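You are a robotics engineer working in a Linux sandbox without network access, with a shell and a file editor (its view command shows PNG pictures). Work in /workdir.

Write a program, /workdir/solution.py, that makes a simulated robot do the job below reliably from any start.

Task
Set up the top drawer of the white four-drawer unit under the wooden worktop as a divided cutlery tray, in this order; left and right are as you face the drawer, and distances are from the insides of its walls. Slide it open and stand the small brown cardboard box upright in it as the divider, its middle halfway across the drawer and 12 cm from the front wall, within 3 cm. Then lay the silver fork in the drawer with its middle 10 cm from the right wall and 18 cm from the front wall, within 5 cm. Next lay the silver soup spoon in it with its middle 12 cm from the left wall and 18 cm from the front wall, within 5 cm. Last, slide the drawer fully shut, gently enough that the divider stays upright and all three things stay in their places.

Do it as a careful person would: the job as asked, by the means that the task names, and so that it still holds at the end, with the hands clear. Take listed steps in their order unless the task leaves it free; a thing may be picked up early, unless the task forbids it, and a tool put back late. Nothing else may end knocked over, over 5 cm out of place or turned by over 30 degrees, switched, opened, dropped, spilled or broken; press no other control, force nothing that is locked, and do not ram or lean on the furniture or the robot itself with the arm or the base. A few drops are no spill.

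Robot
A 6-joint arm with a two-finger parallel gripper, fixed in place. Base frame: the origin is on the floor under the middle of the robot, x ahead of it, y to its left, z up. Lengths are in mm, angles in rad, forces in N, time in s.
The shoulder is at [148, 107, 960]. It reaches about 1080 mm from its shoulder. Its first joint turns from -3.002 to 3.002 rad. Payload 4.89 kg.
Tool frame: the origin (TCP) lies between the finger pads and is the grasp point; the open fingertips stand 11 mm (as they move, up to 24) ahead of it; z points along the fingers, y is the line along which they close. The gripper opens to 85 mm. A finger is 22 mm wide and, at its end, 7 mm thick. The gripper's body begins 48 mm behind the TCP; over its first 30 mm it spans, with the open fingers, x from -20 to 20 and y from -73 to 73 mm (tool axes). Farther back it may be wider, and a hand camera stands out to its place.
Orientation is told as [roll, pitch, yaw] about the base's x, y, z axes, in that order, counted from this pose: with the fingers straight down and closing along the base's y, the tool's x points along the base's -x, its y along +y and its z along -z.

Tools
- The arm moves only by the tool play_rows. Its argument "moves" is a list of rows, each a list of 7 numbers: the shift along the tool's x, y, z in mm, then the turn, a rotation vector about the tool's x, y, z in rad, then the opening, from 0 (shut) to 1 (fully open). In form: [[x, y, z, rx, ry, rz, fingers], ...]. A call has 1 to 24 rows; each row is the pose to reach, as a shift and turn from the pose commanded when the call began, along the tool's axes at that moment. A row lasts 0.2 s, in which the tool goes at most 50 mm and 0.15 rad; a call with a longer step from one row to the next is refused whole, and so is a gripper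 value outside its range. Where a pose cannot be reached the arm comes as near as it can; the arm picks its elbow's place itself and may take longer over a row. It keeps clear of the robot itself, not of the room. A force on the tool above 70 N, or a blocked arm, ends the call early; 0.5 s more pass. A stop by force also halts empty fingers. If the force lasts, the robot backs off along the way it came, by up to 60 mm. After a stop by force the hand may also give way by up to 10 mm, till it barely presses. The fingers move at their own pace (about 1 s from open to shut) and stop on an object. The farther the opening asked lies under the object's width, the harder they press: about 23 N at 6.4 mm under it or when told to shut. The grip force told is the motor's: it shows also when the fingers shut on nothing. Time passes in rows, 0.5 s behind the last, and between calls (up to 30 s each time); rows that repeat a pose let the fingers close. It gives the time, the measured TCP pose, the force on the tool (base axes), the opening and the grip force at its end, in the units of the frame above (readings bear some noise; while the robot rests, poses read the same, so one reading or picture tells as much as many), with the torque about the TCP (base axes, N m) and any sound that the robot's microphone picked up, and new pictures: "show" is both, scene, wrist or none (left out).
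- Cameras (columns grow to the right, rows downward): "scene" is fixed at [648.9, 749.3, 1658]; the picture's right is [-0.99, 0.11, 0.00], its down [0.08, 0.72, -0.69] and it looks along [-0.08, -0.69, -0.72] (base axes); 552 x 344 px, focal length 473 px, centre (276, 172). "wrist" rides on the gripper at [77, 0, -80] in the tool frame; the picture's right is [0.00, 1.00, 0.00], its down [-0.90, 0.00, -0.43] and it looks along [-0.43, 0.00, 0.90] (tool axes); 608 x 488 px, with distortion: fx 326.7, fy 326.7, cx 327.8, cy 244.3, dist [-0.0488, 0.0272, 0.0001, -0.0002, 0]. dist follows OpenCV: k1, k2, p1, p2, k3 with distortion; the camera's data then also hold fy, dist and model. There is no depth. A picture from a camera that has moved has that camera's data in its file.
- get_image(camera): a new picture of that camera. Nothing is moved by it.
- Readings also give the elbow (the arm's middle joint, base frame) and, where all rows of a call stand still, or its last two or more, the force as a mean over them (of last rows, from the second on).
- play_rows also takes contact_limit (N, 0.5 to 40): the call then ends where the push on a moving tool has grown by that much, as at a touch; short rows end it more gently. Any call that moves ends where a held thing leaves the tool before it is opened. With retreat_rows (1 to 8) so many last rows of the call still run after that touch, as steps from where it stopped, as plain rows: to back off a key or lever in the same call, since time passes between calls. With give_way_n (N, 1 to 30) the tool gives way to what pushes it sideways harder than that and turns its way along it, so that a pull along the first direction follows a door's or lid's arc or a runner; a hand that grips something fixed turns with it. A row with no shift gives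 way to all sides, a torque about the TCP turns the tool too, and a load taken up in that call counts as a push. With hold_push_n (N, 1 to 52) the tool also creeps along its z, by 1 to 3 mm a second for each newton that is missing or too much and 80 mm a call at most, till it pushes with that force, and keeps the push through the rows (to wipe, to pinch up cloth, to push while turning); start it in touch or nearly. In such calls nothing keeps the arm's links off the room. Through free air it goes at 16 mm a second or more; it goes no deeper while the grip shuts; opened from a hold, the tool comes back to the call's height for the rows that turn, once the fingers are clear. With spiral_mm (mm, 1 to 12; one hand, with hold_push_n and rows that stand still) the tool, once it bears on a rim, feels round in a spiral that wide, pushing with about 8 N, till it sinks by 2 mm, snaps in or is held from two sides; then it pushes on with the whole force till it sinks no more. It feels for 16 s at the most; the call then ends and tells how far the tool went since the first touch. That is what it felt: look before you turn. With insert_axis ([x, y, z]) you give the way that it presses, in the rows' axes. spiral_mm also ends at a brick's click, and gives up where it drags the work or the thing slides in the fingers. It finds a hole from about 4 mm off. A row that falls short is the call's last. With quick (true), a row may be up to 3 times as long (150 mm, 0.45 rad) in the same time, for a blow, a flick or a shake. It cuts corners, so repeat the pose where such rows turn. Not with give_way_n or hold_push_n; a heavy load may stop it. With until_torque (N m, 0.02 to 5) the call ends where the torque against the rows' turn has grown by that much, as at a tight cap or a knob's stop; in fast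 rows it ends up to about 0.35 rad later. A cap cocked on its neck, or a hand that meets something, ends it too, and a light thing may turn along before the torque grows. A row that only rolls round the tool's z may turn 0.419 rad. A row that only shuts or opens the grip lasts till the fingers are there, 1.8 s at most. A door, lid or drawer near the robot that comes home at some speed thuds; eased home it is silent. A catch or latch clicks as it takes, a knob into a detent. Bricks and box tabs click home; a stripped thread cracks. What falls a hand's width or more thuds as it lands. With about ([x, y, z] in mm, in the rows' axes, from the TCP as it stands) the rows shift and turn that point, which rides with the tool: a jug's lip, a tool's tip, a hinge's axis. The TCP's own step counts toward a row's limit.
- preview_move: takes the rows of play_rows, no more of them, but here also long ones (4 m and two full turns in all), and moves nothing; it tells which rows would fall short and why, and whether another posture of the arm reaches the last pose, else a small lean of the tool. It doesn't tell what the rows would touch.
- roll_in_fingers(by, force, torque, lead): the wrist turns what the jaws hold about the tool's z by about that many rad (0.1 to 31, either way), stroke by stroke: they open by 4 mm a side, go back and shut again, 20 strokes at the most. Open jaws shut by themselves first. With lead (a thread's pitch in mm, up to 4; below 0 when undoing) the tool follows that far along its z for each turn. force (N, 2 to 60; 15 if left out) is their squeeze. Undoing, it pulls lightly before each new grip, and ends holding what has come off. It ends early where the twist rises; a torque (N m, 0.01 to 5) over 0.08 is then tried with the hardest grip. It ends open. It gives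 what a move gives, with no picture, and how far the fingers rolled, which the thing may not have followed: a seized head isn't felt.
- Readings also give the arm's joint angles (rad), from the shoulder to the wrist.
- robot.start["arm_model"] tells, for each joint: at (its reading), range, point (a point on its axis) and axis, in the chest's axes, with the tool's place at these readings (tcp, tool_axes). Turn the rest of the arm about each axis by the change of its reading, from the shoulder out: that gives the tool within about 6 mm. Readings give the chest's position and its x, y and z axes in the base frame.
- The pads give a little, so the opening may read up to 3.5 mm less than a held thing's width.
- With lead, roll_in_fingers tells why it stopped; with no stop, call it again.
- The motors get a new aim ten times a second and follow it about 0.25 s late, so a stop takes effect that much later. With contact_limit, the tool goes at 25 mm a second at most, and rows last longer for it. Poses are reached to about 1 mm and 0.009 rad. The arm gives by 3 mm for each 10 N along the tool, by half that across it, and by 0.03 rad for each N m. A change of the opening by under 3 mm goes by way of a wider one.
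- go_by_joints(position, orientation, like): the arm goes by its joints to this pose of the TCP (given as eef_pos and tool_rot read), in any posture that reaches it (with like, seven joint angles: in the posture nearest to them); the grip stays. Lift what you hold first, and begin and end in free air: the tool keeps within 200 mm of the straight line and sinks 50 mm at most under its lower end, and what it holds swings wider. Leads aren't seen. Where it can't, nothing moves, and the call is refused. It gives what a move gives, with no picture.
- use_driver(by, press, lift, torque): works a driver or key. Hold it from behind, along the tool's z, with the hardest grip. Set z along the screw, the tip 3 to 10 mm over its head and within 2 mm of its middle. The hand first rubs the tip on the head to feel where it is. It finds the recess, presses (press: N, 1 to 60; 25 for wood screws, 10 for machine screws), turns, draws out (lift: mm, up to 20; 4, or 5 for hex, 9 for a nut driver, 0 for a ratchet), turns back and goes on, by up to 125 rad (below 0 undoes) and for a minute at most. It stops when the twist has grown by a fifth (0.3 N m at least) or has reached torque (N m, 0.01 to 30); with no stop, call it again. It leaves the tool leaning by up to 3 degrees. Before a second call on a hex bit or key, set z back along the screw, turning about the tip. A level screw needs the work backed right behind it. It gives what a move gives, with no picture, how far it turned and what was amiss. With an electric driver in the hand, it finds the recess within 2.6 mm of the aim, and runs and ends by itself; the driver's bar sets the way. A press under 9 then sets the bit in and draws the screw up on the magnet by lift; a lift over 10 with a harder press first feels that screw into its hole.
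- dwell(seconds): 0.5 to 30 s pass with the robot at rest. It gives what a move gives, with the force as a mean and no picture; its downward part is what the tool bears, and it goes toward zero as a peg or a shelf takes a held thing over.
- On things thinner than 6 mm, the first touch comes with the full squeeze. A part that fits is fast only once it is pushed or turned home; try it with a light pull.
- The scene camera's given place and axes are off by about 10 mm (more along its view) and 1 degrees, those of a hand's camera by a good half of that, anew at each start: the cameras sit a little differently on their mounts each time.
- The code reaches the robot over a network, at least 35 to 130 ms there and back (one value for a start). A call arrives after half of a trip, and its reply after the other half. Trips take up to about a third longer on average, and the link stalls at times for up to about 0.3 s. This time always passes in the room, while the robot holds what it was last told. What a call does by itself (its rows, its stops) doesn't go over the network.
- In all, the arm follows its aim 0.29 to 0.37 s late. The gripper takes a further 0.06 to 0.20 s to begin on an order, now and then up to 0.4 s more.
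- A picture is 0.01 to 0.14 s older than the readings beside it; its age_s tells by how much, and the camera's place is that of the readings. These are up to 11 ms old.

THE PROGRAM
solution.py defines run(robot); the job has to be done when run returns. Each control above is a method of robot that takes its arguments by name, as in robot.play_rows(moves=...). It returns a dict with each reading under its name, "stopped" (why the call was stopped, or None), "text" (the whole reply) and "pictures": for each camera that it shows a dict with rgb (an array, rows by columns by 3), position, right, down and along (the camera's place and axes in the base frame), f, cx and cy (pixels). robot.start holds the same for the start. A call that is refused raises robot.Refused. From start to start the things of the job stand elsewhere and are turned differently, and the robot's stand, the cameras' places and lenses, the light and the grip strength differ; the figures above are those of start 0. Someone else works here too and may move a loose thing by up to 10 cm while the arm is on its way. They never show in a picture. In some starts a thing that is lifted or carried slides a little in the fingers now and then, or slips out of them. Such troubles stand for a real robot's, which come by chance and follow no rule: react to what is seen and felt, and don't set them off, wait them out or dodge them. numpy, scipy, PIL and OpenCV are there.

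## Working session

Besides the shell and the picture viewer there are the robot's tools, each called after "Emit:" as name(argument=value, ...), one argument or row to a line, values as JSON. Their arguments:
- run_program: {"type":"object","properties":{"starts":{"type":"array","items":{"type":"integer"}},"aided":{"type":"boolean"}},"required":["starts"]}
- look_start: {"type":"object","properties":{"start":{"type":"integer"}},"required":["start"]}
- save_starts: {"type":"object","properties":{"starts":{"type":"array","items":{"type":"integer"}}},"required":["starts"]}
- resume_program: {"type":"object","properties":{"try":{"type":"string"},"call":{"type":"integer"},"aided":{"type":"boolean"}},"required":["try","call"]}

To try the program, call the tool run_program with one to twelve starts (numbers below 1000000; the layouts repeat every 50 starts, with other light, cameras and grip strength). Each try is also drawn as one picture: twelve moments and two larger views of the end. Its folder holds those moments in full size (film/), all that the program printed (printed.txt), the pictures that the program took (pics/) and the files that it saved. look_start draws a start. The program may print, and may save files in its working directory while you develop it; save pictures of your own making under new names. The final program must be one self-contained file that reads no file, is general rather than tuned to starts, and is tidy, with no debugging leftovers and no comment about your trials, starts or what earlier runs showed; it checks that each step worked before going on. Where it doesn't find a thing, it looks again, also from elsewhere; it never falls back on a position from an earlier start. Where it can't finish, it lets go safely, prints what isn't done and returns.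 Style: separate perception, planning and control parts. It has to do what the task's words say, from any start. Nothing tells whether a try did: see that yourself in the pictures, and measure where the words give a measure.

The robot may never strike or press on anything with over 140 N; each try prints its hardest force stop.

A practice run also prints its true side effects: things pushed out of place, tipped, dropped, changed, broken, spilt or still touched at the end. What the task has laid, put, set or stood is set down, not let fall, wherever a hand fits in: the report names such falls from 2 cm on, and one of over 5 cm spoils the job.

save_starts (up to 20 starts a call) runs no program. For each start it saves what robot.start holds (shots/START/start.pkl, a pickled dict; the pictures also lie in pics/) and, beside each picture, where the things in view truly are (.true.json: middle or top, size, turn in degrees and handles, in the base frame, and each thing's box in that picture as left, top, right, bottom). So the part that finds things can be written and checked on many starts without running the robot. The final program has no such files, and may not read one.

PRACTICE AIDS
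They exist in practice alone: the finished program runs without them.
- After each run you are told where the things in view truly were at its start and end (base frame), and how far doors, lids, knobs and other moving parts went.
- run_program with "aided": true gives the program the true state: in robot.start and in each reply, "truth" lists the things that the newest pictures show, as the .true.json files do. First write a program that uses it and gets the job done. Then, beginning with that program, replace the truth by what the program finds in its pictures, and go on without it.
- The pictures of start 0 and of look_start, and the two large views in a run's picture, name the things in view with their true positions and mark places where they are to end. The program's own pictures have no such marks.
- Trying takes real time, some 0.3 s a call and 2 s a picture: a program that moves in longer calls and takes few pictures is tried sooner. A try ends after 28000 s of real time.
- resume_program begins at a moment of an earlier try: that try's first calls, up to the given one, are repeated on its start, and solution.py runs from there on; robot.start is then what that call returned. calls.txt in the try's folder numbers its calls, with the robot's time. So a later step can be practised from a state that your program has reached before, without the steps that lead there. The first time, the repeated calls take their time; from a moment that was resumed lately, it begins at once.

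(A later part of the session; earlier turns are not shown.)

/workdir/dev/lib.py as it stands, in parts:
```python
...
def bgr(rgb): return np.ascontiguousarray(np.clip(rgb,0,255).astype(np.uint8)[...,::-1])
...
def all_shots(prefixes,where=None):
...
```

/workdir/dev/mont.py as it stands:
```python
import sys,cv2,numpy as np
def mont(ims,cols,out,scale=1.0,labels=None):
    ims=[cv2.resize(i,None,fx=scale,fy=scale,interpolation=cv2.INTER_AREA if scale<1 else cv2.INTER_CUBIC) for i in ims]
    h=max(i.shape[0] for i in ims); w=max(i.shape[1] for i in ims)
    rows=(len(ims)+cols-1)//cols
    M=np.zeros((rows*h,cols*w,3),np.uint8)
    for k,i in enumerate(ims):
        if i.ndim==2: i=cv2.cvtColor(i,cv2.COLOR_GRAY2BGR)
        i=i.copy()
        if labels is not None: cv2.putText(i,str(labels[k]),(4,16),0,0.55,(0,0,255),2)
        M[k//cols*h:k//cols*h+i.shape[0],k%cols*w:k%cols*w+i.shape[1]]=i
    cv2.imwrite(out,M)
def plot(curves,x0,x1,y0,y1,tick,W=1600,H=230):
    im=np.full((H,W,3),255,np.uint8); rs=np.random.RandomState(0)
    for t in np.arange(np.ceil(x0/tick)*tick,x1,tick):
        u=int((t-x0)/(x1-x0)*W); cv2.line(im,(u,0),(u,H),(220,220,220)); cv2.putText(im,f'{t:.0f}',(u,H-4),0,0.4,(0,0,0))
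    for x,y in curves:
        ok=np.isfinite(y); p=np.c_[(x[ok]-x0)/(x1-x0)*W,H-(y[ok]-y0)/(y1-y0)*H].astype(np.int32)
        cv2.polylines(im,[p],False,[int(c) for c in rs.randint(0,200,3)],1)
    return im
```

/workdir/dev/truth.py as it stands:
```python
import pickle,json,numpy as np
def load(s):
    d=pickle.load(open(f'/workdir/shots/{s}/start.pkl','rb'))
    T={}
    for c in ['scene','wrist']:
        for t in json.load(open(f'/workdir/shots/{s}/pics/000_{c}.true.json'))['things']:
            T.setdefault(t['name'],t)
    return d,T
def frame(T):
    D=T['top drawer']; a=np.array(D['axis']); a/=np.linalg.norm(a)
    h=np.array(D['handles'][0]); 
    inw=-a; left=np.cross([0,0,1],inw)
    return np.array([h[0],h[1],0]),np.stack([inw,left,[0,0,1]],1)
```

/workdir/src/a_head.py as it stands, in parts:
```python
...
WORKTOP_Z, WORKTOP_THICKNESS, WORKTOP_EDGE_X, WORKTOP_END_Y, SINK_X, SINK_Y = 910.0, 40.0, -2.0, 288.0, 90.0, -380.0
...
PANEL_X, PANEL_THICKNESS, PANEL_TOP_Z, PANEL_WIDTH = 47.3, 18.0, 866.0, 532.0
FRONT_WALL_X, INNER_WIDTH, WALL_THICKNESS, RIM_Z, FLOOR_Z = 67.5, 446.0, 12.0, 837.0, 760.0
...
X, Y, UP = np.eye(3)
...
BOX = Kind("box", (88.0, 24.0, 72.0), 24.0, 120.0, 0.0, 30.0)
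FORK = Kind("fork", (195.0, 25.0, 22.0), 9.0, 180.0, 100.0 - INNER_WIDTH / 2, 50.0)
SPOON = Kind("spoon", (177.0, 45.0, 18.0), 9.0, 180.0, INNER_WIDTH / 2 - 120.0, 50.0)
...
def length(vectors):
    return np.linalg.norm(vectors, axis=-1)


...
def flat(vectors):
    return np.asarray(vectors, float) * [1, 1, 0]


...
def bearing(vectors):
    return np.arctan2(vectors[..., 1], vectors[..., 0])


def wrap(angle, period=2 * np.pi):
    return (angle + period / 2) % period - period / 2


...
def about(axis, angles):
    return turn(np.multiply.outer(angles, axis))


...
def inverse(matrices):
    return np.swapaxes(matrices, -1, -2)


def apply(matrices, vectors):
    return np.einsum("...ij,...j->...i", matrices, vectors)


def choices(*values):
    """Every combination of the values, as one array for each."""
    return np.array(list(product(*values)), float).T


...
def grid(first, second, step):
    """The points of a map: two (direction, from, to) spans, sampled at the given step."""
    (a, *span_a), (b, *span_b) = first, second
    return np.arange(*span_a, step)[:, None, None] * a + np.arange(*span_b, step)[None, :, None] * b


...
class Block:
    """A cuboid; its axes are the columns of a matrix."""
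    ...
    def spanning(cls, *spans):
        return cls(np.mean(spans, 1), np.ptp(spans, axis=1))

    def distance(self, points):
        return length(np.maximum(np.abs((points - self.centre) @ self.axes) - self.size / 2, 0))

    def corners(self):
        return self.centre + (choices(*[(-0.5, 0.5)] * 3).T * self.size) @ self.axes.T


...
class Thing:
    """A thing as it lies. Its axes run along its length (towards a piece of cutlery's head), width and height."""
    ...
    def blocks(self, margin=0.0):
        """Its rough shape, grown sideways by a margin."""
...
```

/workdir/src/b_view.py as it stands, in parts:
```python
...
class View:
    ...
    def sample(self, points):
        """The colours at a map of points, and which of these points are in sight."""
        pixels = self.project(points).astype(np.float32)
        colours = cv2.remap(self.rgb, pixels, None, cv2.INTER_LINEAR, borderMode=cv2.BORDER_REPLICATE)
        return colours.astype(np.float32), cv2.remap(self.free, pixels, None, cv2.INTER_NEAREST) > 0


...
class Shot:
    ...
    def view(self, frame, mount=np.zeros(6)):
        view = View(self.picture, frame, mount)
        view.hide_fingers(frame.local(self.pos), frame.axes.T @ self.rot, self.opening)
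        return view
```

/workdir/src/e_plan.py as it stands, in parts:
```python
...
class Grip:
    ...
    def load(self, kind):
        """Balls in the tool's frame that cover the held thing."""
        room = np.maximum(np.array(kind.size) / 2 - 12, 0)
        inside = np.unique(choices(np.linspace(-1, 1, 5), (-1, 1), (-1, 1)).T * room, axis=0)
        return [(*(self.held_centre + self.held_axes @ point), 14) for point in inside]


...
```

```bash
cd /workdir && cat > src/d_things.py <<'E'
# ----------------------------------------------------------------------------------------------------------------
# Perception: things
# ----------------------------------------------------------------------------------------------------------------

# How much each kind of patch counts for four signs: brown card, white or steel, bare surface, a sharp edge.
BROWN, LABEL, LETTERING, RIM = (1, -0.3, -1, 0), (-1, 1, -0.7, 0), (0.3, 2, -1, 0), (0, 0, 0, 2)
STEEL, BESIDE = (0, 1, -1, 0), (0, -0.7, 0.3, 0)

# The white parts of the box's faces: the face's normal, the patch, and its extent along the box's axes.
BOX_PRINT = [(-Y, LETTERING, (-21, 21), (-12, 12), (-26, 33)), (Y, LABEL, (-37, 37), (-12, 12), (-36, 29)),
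             (X, LABEL, (0, 44), (-12, 12), (-36, 31)), (-X, LABEL, (-44, 0), (-12, 12), (-36, 31)),
             (UP, LETTERING, (-15, 15), (-4, 11), (0, 36))]

# The cutlery from the end of its handle to its tip: place along it, half its width, height over the surface.
PROFILES = {FORK: [(-97, 6, 1), (-40, 6, 6), (10, 4.3, 10), (40, 13, 6), (62, 12.5, 2), (97, 11, 19)],
            SPOON: [(-88, 6.5, 1), (-45, 6.5, 4), (22, 3.5, 18), (40, 4, 12), (47, 17, 13), (57, 23, 14),
                    (72, 23, 14), (82, 17, 14), (89, 5, 14)]}


def box_patches():
    """The box as small patches: (place, normal, weights) in its own axes."""
    half = np.array(BOX.size) / 2 - 1
    for axis, side in product(range(3), (1, -1)):
        normal, spans = side * np.eye(3)[axis], [other for other in range(3) if other != axis]
        counts = np.ceil(half[spans] / 3).astype(int)
        cell = 2 * half[spans] / counts
        for index in np.ndindex(*counts):
            place, patch = normal * half, BROWN
            place[spans] = (np.add(index, 0.5) - counts / 2) * cell
            for face, look, *extent in BOX_PRINT:
                if face @ normal > 0 and Block.spanning(*extent).distance(place) == 0:
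                    patch = look
            yield place, normal, np.multiply(patch, cell.prod())
            for span, size, room in zip(spans, cell[::-1], cell):
                if abs(place[span]) > half[span] - room:
                    on_rim = np.where(np.arange(3) == span, np.sign(place) * half, place)
                    yield on_rim, normal, np.multiply(RIM, size * 2)


def cutlery_patches(kind):
    """A piece of cutlery and the surface round it as small patches: (place, normal, weights) in its own axes."""
    along, widths, heights = np.transpose(PROFILES[kind])
    for x in np.arange(along[0] - 10.5, along[-1] + 14, 7):
        half, z = np.interp(x, along, widths), np.interp(x, along, heights) - kind.size[2] / 2
        within, count = along[0] < x < along[-1], int(np.ceil(half / 3.5))
        patches = [(y, STEEL if within else BESIDE, 2 * half / count) for y in (np.arange(count) * 2 + 1) * half / count - half]
        for side in (1, -1):
            patches += [(side * (half + 6), BESIDE, 7)] + [(side * half, RIM, 1.5)] * bool(within)
        for y, patch, width in patches:
            yield (x, y, z), UP, np.multiply(patch, width * 7)


def rest_poses(kind):
    """The orientations in which a thing can lie still, leaving aside turns about the vertical."""
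    if kind is not BOX:
        return [np.eye(3)]
    return [np.eye(3), *about(X, [np.pi / 2, -np.pi / 2]), *about(Y, [np.pi / 2, -np.pi / 2]), about(X, np.pi)]


MODELS = {kind: [np.array(part, np.float32) for part in zip(*patches)]
          for kind, patches in ((BOX, box_patches()), (FORK, cutlery_patches(FORK)), (SPOON, cutlery_patches(SPOON)))}


def ramp(values, low, high):
    return np.clip((values - low) / (high - low), 0, 1)


def in_plain_sight(eye, points, pulled):
    """Which points, at the level of the worktop or the drawer's floor, lie on that surface and can be seen."""
    def crossing(height):
        share = (height - points[..., 2:]) / (eye[2] - points[..., 2:])
        return np.moveaxis(points + (eye - points) * share, -1, 0)[:2]

    x, y = points[..., 0], points[..., 1]
    if points[..., 2].min() > PANEL_TOP_Z:
        on_top = (x > WORKTOP_EDGE_X + 3) & (x < 500) & (y < WORKTOP_END_Y - 5) & ((x < SINK_X) | (y > SINK_Y))
        return on_top & (eye[2] > WORKTOP_Z + 40)
    good = crossing(PANEL_TOP_Z)[0] > PANEL_X + PANEL_THICKNESS - pulled
    for height in (WORKTOP_Z - WORKTOP_THICKNESS, min(WORKTOP_Z, eye[2])):
        good &= crossing(height)[0] < WORKTOP_EDGE_X - 3
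    for (x, y), margin in ((x, y), 14), (crossing(RIM_Z), 3):
        good &= (x > FRONT_WALL_X + margin - pulled) & (np.abs(y) < INNER_WIDTH / 2 - margin)
    return good


def median_of(values, usable, size):
    """The median of the usable cells round each cell of a map, for values between -2 and 2."""
    either_way = np.indices(usable.shape).sum(0) % 2 * 255
    coded = np.where(usable, np.clip(values * 64 + 128, 0, 255).round(), either_way).astype(np.uint8)
    return cv2.medianBlur(coded, size) / 64 - 2


class Chart:
    """The signs of things that a view shows on a level surface, as a map."""
    STEP = 2.0

    def __init__(self, view, level, pulled):
        self.eye, self.level = view.position, level
        self.points = grid((X, -450, 620), (Y, -620, 400), self.STEP) + level * UP
        rgb, seen = view.sample(self.points)
        self.rgb = rgb
        ground = seen & in_plain_sight(self.eye, self.points, pulled)
        self.signs = np.zeros((*ground.shape, 4), np.float32)
        if ground.sum() < 500:
            return
        colour = np.log(rgb + 10)
        red, green, blue = np.moveaxis(colour - np.median(colour[ground], 0), -1, 0)
        light, warm, reddish = (red + green + blue) / 3, red - blue, red - green
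        shade, tinge = light - median_of(light, ground, 41), warm - median_of(warm, ground, 61)
        slope = length(np.stack([*np.gradient(light), *np.gradient(warm)], -1))
        if level == WORKTOP_Z:
            card = np.minimum(ramp(reddish, -0.02, 0.04), ramp(2 * reddish - light, 0.35, 0.6))
            odd = np.maximum(ramp(-tinge, 0.07, 0.22), ramp(-shade, 0.3, 0.6))
        else:
            card, odd = ramp(reddish, 0.06, 0.16), ramp(np.abs(shade), 0.07, 0.25)
        signs = np.stack([card, odd * (1 - card), (1 - odd) * (1 - card), ramp(slope, 0.05, 0.16)], -1)
        self.signs[ground] = signs[ground]
        self.ground = ground.astype(np.float32)

    def cells_of(self, points):
        """Where the rays through these points meet the map, and how much larger things there look on it."""
        rays = points - self.eye.astype(np.float32)
        scale = np.float32(self.level - self.eye[2]) / np.minimum(rays[..., 2:], -20)
        return (rays[..., 1::-1] * scale + np.float32(self.eye - self.points[0, 0])[1::-1]) / self.STEP, scale[..., 0] ** 2

    def tally(self, kind, centres, axes):
        """For a batch of places of a thing: each patch's cell on the map, and how much it counts from here."""
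        places, normals, _ = MODELS[kind]
        centres, axes = np.float32(centres), np.float32(axes)
        cells, growth = self.cells_of(centres[:, None] + places @ inverse(axes))
        sight = self.eye - centres
        facing = np.float32(apply(inverse(axes), sight / np.maximum(sight[:, 2:], 20))) @ normals.T
        return cells, growth * np.maximum(facing, 0)

    def scores(self, kind, centres, axes):
        cells, shares = self.tally(kind, centres, axes)
        return np.einsum("nmc,mc,nm->n", cv2.remap(self.signs, cells, None, cv2.INTER_LINEAR), MODELS[kind][2], shares)

    def judge(self, thing):
        """How well a thing agrees with the signs, and how much of it is in sight, both as shares."""
        cells, shares = self.tally(thing.kind, [thing.centre], [thing.axes])
        ideal = shares[0] * MODELS[thing.kind][2].max(1)
        in_sight = ideal @ cv2.remap(self.ground, cells, None, cv2.INTER_LINEAR)[0]
        return self.scores(thing.kind, [thing.centre], [thing.axes])[0] / max(in_sight, 1), in_sight / ideal.sum()

    def polish(self, thing):
        """The pose near a thing's that agrees best with the signs, with its score."""
        moves = choices(*[(0, 1, -1)] * 3).T
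        for step in (4, 4, 4, 2, 2, 1, 1, 0.5):
            centres = thing.centre + flat(moves) * step
            axes = about(UP, moves[:, 2] * step / thing.kind.size[0] * 2) @ thing.axes
            scores = self.scores(thing.kind, centres, axes)
            thing = Thing(thing.kind, centres[scores.argmax()], axes[scores.argmax()])
        return scores.max(), thing

    def candidates(self, kind):
        """The poses in which a thing agrees best with the signs, with their scores."""
        card, pale, _, edge = np.moveaxis(self.signs, -1, 0)
        blur, skip, turns = (8, 5, 20) if kind is BOX else (1.5, 2, 60)
        promise = np.prod([cv2.GaussianBlur(sign, (0, 0), blur) for sign in (card if kind is BOX else pale, edge)], 0)
        promise, spots = promise[::skip, ::skip].ravel(), self.points[::skip, ::skip].reshape(-1, 3)
        spots, found = spots[np.argsort(-promise)[:min(800 // skip * 3, (promise > 0.01).sum())]], []
        for pose in rest_poses(kind) if len(spots) else []:
            height = np.abs(pose[2]) @ kind.size / 2
            centres = spots + (self.eye - spots) * height / (self.eye[2] - self.level)
            options = about(UP, np.arange(turns) * 2 * np.pi / turns) @ pose
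            scores = np.array([self.scores(kind, centres, axes[None]) for axes in options])
            for _ in range(2 if kind is BOX else 4):
                option, spot = np.unravel_index(scores.argmax(), scores.shape)
                found.append(self.polish(Thing(kind, centres[spot], options[option])))
                scores[:, length(centres - centres[spot]) < 25] = -np.inf
        return sorted(found, key=lambda candidate: -candidate[0])
E
cd dev && cat > t12.py <<'E'
from lib import *
print({k.name:len(m[0]) for k,m in MODELS.items()})
S=[r for r in all_shots(('010','011'),sys.argv[1].split(','))]
res=[]
t0=time.time()
for r in S[::int(sys.argv[2])]:
    for lev in (910.,760.):
        c=Chart(r['view'],lev,r['pulled'])
        if not c.signs.any(): continue
        for k in (BOX,FORK,SPOON):
            C=[(s,t,*c.judge(t)) for s,t in c.candidates(k)]
            t=r['things'].get(k); on=t is not None and abs(t.centre[2]-lev)<60
            res.append(dict(id=r['id'],where=r['where'],lev=lev,kind=k.name,truth={kk.name:(tt.centre,tt.axes,r['tilt'][kk]) for kk,tt in r['things'].items()},at_truth=c.judge(t) if on else None,C=[(s,t.centre,t.axes,f,v) for s,t,f,v in C]))
print(time.time()-t0,len(res))
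pickle.dump(res,open('../view/res.pkl','wb'))
E
cat > t13.py <<'E'
from lib import *
res=pickle.load(open('../view/res.pkl','rb')); kind=sys.argv[1]; lev=float(sys.argv[2])
rows=[]
for r in res:
    if r['kind']!=kind or r['lev']!=lev or not r['C']: continue
    s,c,ax,f,v=r['C'][0]; T=r['truth'].get(kind)
    if T is not None and abs(T[0][2]-lev)<60:
        d=(c-T[0])@T[1]; a=np.degrees(wrap(bearing(ax[:,0])-bearing(T[1][:,0])))
        ok=length(d[:2])<20 and abs(wrap(a,180 if kind=='box' else 360))<15 and (ax[2,2]>.9)==(T[2]<45)
        rows.append((ok,f,v,f"{r['id']} s{s:.0f} d {d[0]:.0f},{d[1]:.0f} a{a:.0f} up{ax[2].round().astype(int).tolist()} truthfit {r['at_truth'][0]:.2f}/{r['at_truth'][1]:.2f}",d,a))
    else: rows.append((False,f,v,f"{r['id']} s{s:.0f} absent at {c.round()[:2]}",0,0))
good=[r for r in rows if r[0]]; bad=[r for r in rows if not r[0]]
print(len(good),'good',len(bad),'bad')
big=[r for r in good if r[2]>.6]
print('cover>.6:',len(big),'fit pct',np.percentile([r[1] for r in big],[0,5,25,50,100]).round(2),'|along|',np.percentile([abs(r[4][0]) for r in big],[50,95,100]).round(1),'|lat|',np.percentile([abs(r[4][1]) for r in big],[50,95,100]).round(1),'|ang|',np.percentile([abs(wrap(r[5],180)) for r in big],[50,95,100]).round(1))
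for r in sorted(big,key=lambda r:r[1])[:5]: print('  low good',f'{r[1]:.2f}/{r[2]:.2f}',r[3])
for r in sorted(big,key=lambda r:-length(r[4][:2]))[:4]: print('  far good',f'{r[1]:.2f}/{r[2]:.2f}',r[3])
for r in sorted([b for b in bad if b[2]>.5],key=lambda r:-r[1])[:8]: print('  top bad',f'{r[1]:.2f}/{r[2]:.2f}',r[3])
E
python t12.py survey,come_over,search 3 && for k in box fork spoon; do for l in 910 760; do echo "== $k $l"; python t13.py $k $l; done; done
```

```text
{'box': 824, 'fork': 209, 'spoon': 192}
234.7684347629547 246
== box 910
16 good 22 bad
cover>.6: 16 fit pct [0.48 0.48 0.52 0.58 0.76] |along| [0.5 1.1 1.3] |lat| [0.5 2.  2.8] |ang| [0.7 2.6 2.6]
  low good 0.48/0.95 011_20:3 s10590 d -1,-3 a-2 up[0, 0, 1] truthfit 0.42/0.95
  low good 0.48/0.94 011_2:1 s5315 d 0,-2 a-3 up[0, 0, 1] truthfit 0.46/0.94
  low good 0.50/1.00 011_8:1 s11742 d 1,-2 a3 up[0, 0, 1] truthfit 0.48/1.00
  low good 0.51/1.00 011_0:3 s6657 d -0,-1 a-2 up[0, 0, 1] truthfit 0.47/1.00
  low good 0.52/1.00 011_30:3 s8870 d -0,0 a-0 up[0, 0, 1] truthfit 0.51/1.00
  far good 0.48/0.95 011_20:3 s10590 d -1,-3 a-2 up[0, 0, 1] truthfit 0.42/0.95
  far good 0.50/1.00 011_8:1 s11742 d 1,-2 a3 up[0, 0, 1] truthfit 0.48/1.00
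  far good 0.62/1.00 011_49:13 s4386 d -0,2 a-179 up[0, 0, 1] truthfit 0.66/1.00
  far good 0.48/0.94 011_2:1 s5315 d 0,-2 a-3 up[0, 0, 1] truthfit 0.46/0.94
  top bad 0.52/1.00 011_28:1 s5896 d 0,1 a-180 up[0, 0, -1] truthfit 0.48/1.00
  top bad 0.50/0.56 010_7:3 s5291 d -276,226 a-28 up[1, 0, 0] truthfit 0.29/1.00
  top bad 0.47/1.00 010_12:27 s2420 absent at [163. -98.]
  top bad 0.39/1.00 011_8:4 s4643 d -6,21 a1 up[0, -1, 0] truthfit 0.44/1.00
  top bad 0.37/0.50 011_30:30 s2834 absent at [385. 120.]
  top bad 0.36/0.56 011_16:2 s3586 d -305,168 a3 up[-1, 0, 0] truthfit 0.20/0.02
  top bad 0.30/0.94 011_5:34 s1456 absent at [ 213. -170.]
  top bad 0.27/0.64 011_5:2 s2368 d -355,249 a-36 up[-1, 0, 0] truthfit 0.91/0.12
== box 760
17 good 19 bad
cover>.6: 16 fit pct [0.28 0.29 0.33 0.48 0.76] |along| [ 0.8  7.1 10.5] |lat| [ 0.6 14.3 14.4] |ang| [0.7 7.8 9.5]
  low good 0.28/1.00 011_2:30 s2763 d 2,4 a-1 up[0, 0, 1] truthfit 0.24/1.00
  low good 0.30/1.00 010_7:29 s2908 d 1,1 a3 up[0, 0, 1] truthfit 0.28/1.00
  low good 0.31/1.00 010_7:32 s3115 d 1,-1 a0 up[0, 0, 1] truthfit 0.28/1.00
  low good 0.32/1.00 011_43:33 s3186 d -1,0 a1 up[0, 0, 1] truthfit 0.31/1.00
  low good 0.34/1.00 011_43:36 s3447 d -0,1 a0 up[0, 0, 1] truthfit 0.33/1.00
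  far good 0.52/0.68 011_8:29 s3210 d -11,-14 a-174 up[0, 0, 1] truthfit 0.47/0.51
  far good 0.50/0.76 011_30:45 s3419 d -6,-14 a-170 up[0, 0, 1] truthfit 0.45/0.59
  far good 0.51/0.71 011_8:32 s3318 d -5,-13 a-173 up[0, 0, 1] truthfit 0.41/0.56
  far good 0.28/1.00 011_2:30 s2763 d 2,4 a-1 up[0, 0, 1] truthfit 0.24/1.00
  top bad 0.87/1.00 011_5:42 s3899 d -0,-1 a0 up[0, 0, -1] truthfit 0.71/1.00
  top bad 0.85/1.00 011_20:15 s3787 d -1,-0 a1 up[0, 0, -1] truthfit 0.66/1.00
  top bad 0.83/1.00 011_16:31 s3879 d 0,0 a-1 up[0, 0, -1] truthfit 0.68/1.00
  top bad 0.83/1.00 011_43:15 s3828 d 1,1 a-179 up[0, 0, -1] truthfit 0.65/1.00
  top bad 0.79/1.00 010_12:14 s3670 d -1,-1 a1 up[0, 0, -1] truthfit 0.66/1.00
  top bad 0.70/1.00 011_49:49 s8072 d 0,1 a-180 up[0, 0, -1] truthfit 0.61/1.00
  top bad 0.68/1.00 011_49:33 s7802 d 0,1 a-180 up[0, 0, -1] truthfit 0.60/1.00
  top bad 0.65/1.00 011_0:31 s6753 d 1,-1 a179 up[0, 0, -1] truthfit 0.58/1.00
== fork 910
23 good 15 bad
cover>.6: 23 fit pct [0.73 0.8  0.81 0.85 0.92] |along| [1.5 4.9 5.5] |lat| [0.5 1.5 1.6] |ang| [0.4 1.3 1.5]
  low good 0.73/0.99 010_12:19 s4300 d 2,1 a-0 up[0, 0, 1] truthfit 0.70/0.99
  low good 0.80/1.00 011_28:1 s4509 d -3,2 a1 up[0, 0, 1] truthfit 0.74/1.00
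  low good 0.80/1.00 011_20:3 s4542 d -6,0 a-0 up[0, 0, 1] truthfit 0.75/1.00
  low good 0.80/1.00 011_49:3 s4550 d -3,-0 a-1 up[0, 0, 1] truthfit 0.77/1.00
  low good 0.80/0.82 011_2:1 s3729 d -5,0 a1 up[0, 0, 1] truthfit 0.78/0.84
  far good 0.80/1.00 011_20:3 s4542 d -6,0 a-0 up[0, 0, 1] truthfit 0.75/1.00
  far good 0.80/0.82 011_2:1 s3729 d -5,0 a1 up[0, 0, 1] truthfit 0.78/0.84
  far good 0.88/0.97 011_20:21 s4985 d -4,-0 a-0 up[0, 0, 1] truthfit 0.81/0.97
  far good 0.81/0.83 011_2:4 s3808 d 4,-1 a-0 up[0, 0, 1] truthfit 0.82/0.81
  top bad 0.79/0.73 010_12:34 s3381 absent at [  62. -254.]
  top bad 0.75/0.77 011_8:1 s3338 d 291,-88 a-87 up[0, 0, 1] truthfit 0.32/1.00
  top bad 0.66/1.00 011_30:30 s3771 absent at [ 171. -233.]
  top bad 0.66/0.96 011_5:34 s3586 absent at [ 226. -223.]
  top bad 0.66/1.00 010_7:21 s3901 absent at [ 332. -272.]
  top bad 0.66/1.00 011_28:4 s3703 d -18,229 a-60 up[0, 0, 1] truthfit 0.75/0.62
  top bad 0.64/0.99 011_5:27 s3902 absent at [ 235. -241.]
  top bad 0.64/0.99 011_49:41 s3720 absent at [ 143. -287.]
== fork 760
15 good 25 bad
cover>.6: 15 fit pct [0.58 0.69 0.77 0.8  0.89] |along| [2.  4.4 4.9] |lat| [1.6 4.  4.4] |ang| [0.3 0.8 0.9]
  low good 0.58/1.00 011_5:22 s3283 d -2,1 a1 up[0, 0, 1] truthfit 0.56/1.00
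  low good 0.74/1.00 011_49:49 s4180 d -2,0 a-0 up[0, 0, 1] truthfit 0.72/1.00
  low good 0.74/1.00 011_20:48 s4191 d -1,1 a-0 up[0, 0, 1] truthfit 0.72/1.00
  low good 0.75/1.00 011_20:33 s4274 d -3,0 a0 up[0, 0, 1] truthfit 0.73/1.00
  low good 0.78/1.00 011_49:33 s4413 d -2,-1 a1 up[0, 0, 1] truthfit 0.74/1.00
  far good 0.83/0.88 011_2:30 s4143 d -5,-4 a1 up[0, 0, 1] truthfit 0.70/0.91
  far good 0.84/0.99 011_2:33 s4711 d -4,-4 a-0 up[0, 0, 1] truthfit 0.75/0.99
  far good 0.84/0.98 011_28:30 s4645 d -4,-2 a0 up[0, 0, 1] truthfit 0.80/0.99
  far good 0.85/0.98 011_28:33 s4718 d -2,-3 a1 up[0, 0, 1] truthfit 0.76/0.99
  top bad 0.71/0.71 010_7:14 s2838 absent at [-280.  -99.]
  top bad 0.67/1.00 010_12:46 s3775 d -6,-231 a-178 up[0, 0, 1] truthfit 0.50/0.50
  top bad 0.66/0.69 011_36:20 s2584 absent at [-280.  -95.]
  top bad 0.65/1.00 010_12:43 s3707 d 8,-231 a-177 up[0, 0, 1] truthfit 0.59/0.49
  top bad 0.64/0.70 011_36:32 s2521 absent at [-280. -109.]
  top bad 0.64/0.69 011_36:44 s2508 absent at [-280.  -95.]
  top bad 0.63/1.00 011_8:29 s3592 d 3,-228 a1 up[0, 0, 1] truthfit 0.02/0.06
  top bad 0.62/1.00 011_30:48 s3514 d -8,-230 a-179 up[0, 0, 1] truthfit 0.45/0.17
== spoon 910
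23 good 15 bad
cover>.6: 23 fit pct [0.79 0.83 0.87 0.92 0.95] |along| [1.2 6.7 8.4] |lat| [1.  2.1 2.6] |ang| [0.4 1.7 1.7]
  low good 0.79/0.77 011_36:3 s3359 d -8,1 a1 up[0, 0, 1] truthfit 0.87/0.67
  low good 0.83/1.00 011_30:35 s4919 d 1,-1 a1 up[0, 0, 1] truthfit 0.78/0.99
  low good 0.83/0.99 011_49:41 s4780 d -1,1 a2 up[0, 0, 1] truthfit 0.78/0.99
  low good 0.85/0.86 011_20:3 s4029 d 0,3 a1 up[0, 0, 1] truthfit 0.68/0.89
  low good 0.86/0.85 011_8:4 s4028 d -1,-0 a0 up[0, 0, 1] truthfit 0.86/0.84
  far good 0.79/0.77 011_36:3 s3359 d -8,1 a1 up[0, 0, 1] truthfit 0.87/0.67
  far good 0.89/0.85 010_12:4 s4166 d -7,-2 a-2 up[0, 0, 1] truthfit 0.92/0.77
  far good 0.92/1.00 010_7:21 s5436 d 5,-0 a-0 up[0, 0, 1] truthfit 0.87/1.00
  far good 0.92/1.00 011_43:23 s5570 d 3,-2 a-0 up[0, 0, 1] truthfit 0.85/1.00
  top bad 0.63/0.89 011_43:3 s3069 d 170,342 a155 up[0, 0, 1] truthfit 0.81/0.59
  top bad 0.62/1.00 011_20:21 s3574 d -252,-117 a-60 up[0, 0, 1] truthfit 0.98/0.13
  top bad 0.58/1.00 011_2:17 s3303 d 92,-246 a9 up[0, 0, 1] truthfit 0.74/0.17
  top bad 0.57/0.88 011_5:2 s2770 d 198,208 a-110 up[0, 0, 1] truthfit -0.04/0.01
  top bad 0.57/1.00 011_49:3 s3158 d -248,-83 a-37 up[0, 0, 1] truthfit 0.79/0.66
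  top bad 0.56/1.00 010_12:27 s3074 d -69,-125 a-155 up[0, 0, 1] truthfit 0.89/0.59
  top bad 0.56/1.00 011_16:2 s3054 d 68,-236 a82 up[0, 0, 1] truthfit 0.00/0.00
  top bad 0.55/1.00 011_8:16 s3305 d -92,-288 a86 up[0, 0, 1] truthfit 0.00/0.00
== spoon 760
19 good 21 bad
cover>.6: 19 fit pct [0.71 0.71 0.71 0.74 0.86] |along| [3.3 4.9 5.5] |lat| [1.6 3.2 4.9] |ang| [1.6 2.7 3.9]
  low good 0.71/1.00 010_7:29 s3887 d 4,2 a2 up[0, 0, 1] truthfit 0.67/1.00
  low good 0.71/0.99 011_16:31 s3830 d 3,2 a-1 up[0, 0, 1] truthfit 0.59/0.98
  low good 0.71/1.00 011_2:30 s3902 d -2,-1 a-2 up[0, 0, 1] truthfit 0.57/1.00
  low good 0.71/1.00 011_2:33 s3905 d -3,-1 a-2 up[0, 0, 1] truthfit 0.60/1.00
  low good 0.71/1.00 011_43:36 s3906 d 2,2 a-3 up[0, 0, 1] truthfit 0.57/1.00
  far good 0.83/0.99 011_20:48 s4537 d -4,5 a4 up[0, 0, 1] truthfit 0.60/0.99
  far good 0.72/1.00 010_7:32 s3965 d 5,3 a1 up[0, 0, 1] truthfit 0.61/1.00
  far good 0.75/1.00 011_30:45 s4122 d 5,2 a-1 up[0, 0, 1] truthfit 0.70/1.00
  far good 0.82/1.00 011_8:29 s4507 d -5,-1 a-0 up[0, 0, 1] truthfit 0.80/1.00
  top bad 0.60/0.53 010_12:14 s1734 absent at [-282.  144.]
  top bad 0.53/0.77 010_7:14 s2244 absent at [-277. -115.]
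  top bad 0.52/1.00 011_16:23 s2858 absent at [-114. -123.]
  top bad 0.48/1.00 011_49:33 s2624 absent at [-103. -124.]
  top bad 0.47/0.78 011_0:15 s1998 absent at [ 60. -99.]
  top bad 0.47/0.77 011_43:15 s1976 absent at [  60. -118.]
  top bad 0.47/0.77 011_36:20 s1962 absent at [-277. -113.]
  top bad 0.46/0.74 011_36:32 s1894 absent at [-278. -113.]
```

```bash
cd /workdir/dev && cat > v5.py <<'E'
from lib import *
ids=sys.argv[1].split(','); res=pickle.load(open('../view/res.pkl','rb'))
ims=[];lab=[]
S={r['id']:r for r in all_shots(tuple({i[:3] for i in ids}),None) if r['id'] in [i.split('@')[0] for i in ids]}
for i in ids:
    i,lev=(i.split('@')+['910'])[:2]; lev=float(lev); r=S[i]; c=Chart(r['view'],lev,r['pulled'])
    sl=(slice(190,440),slice(60,400)) if lev>900 else (slice(50,300),slice(140,480))
    a=bgr(c.rgb); g=c.signs; b=(np.stack([g[...,1],np.maximum(g[...,1]*.6,g[...,3]),np.maximum(g[...,0],g[...,1])],-1)*255+(1-c.ground[...,None])*[60,0,0]).astype(np.uint8)
    for q in res:
        if q['id']==i and q['lev']==lev and q['C'] and q['kind']==sys.argv[2]:
            k={'box':BOX,'fork':FORK,'spoon':SPOON}[q['kind']]; t=Thing(k,*q['C'][0][1:3])
            p=c.cells_of(np.float32(t.blocks()[0].corners()))[0]; cv2.polylines(a,[cv2.convexHull(p.round().astype(np.int32))],True,(255,255,0))
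    ims.append(np.concatenate([a[sl][::-1,::-1],b[sl][::-1,::-1]],1)); lab.append(i)
mont(ims,2,'../view/a.png',1.35,lab)
E
python v5.py 010_7:3,010_12:27,011_8:4,011_20:3,011_2:1,011_30:30,011_2:30@760,011_8:29@760 box
```

```text
(no output)
```

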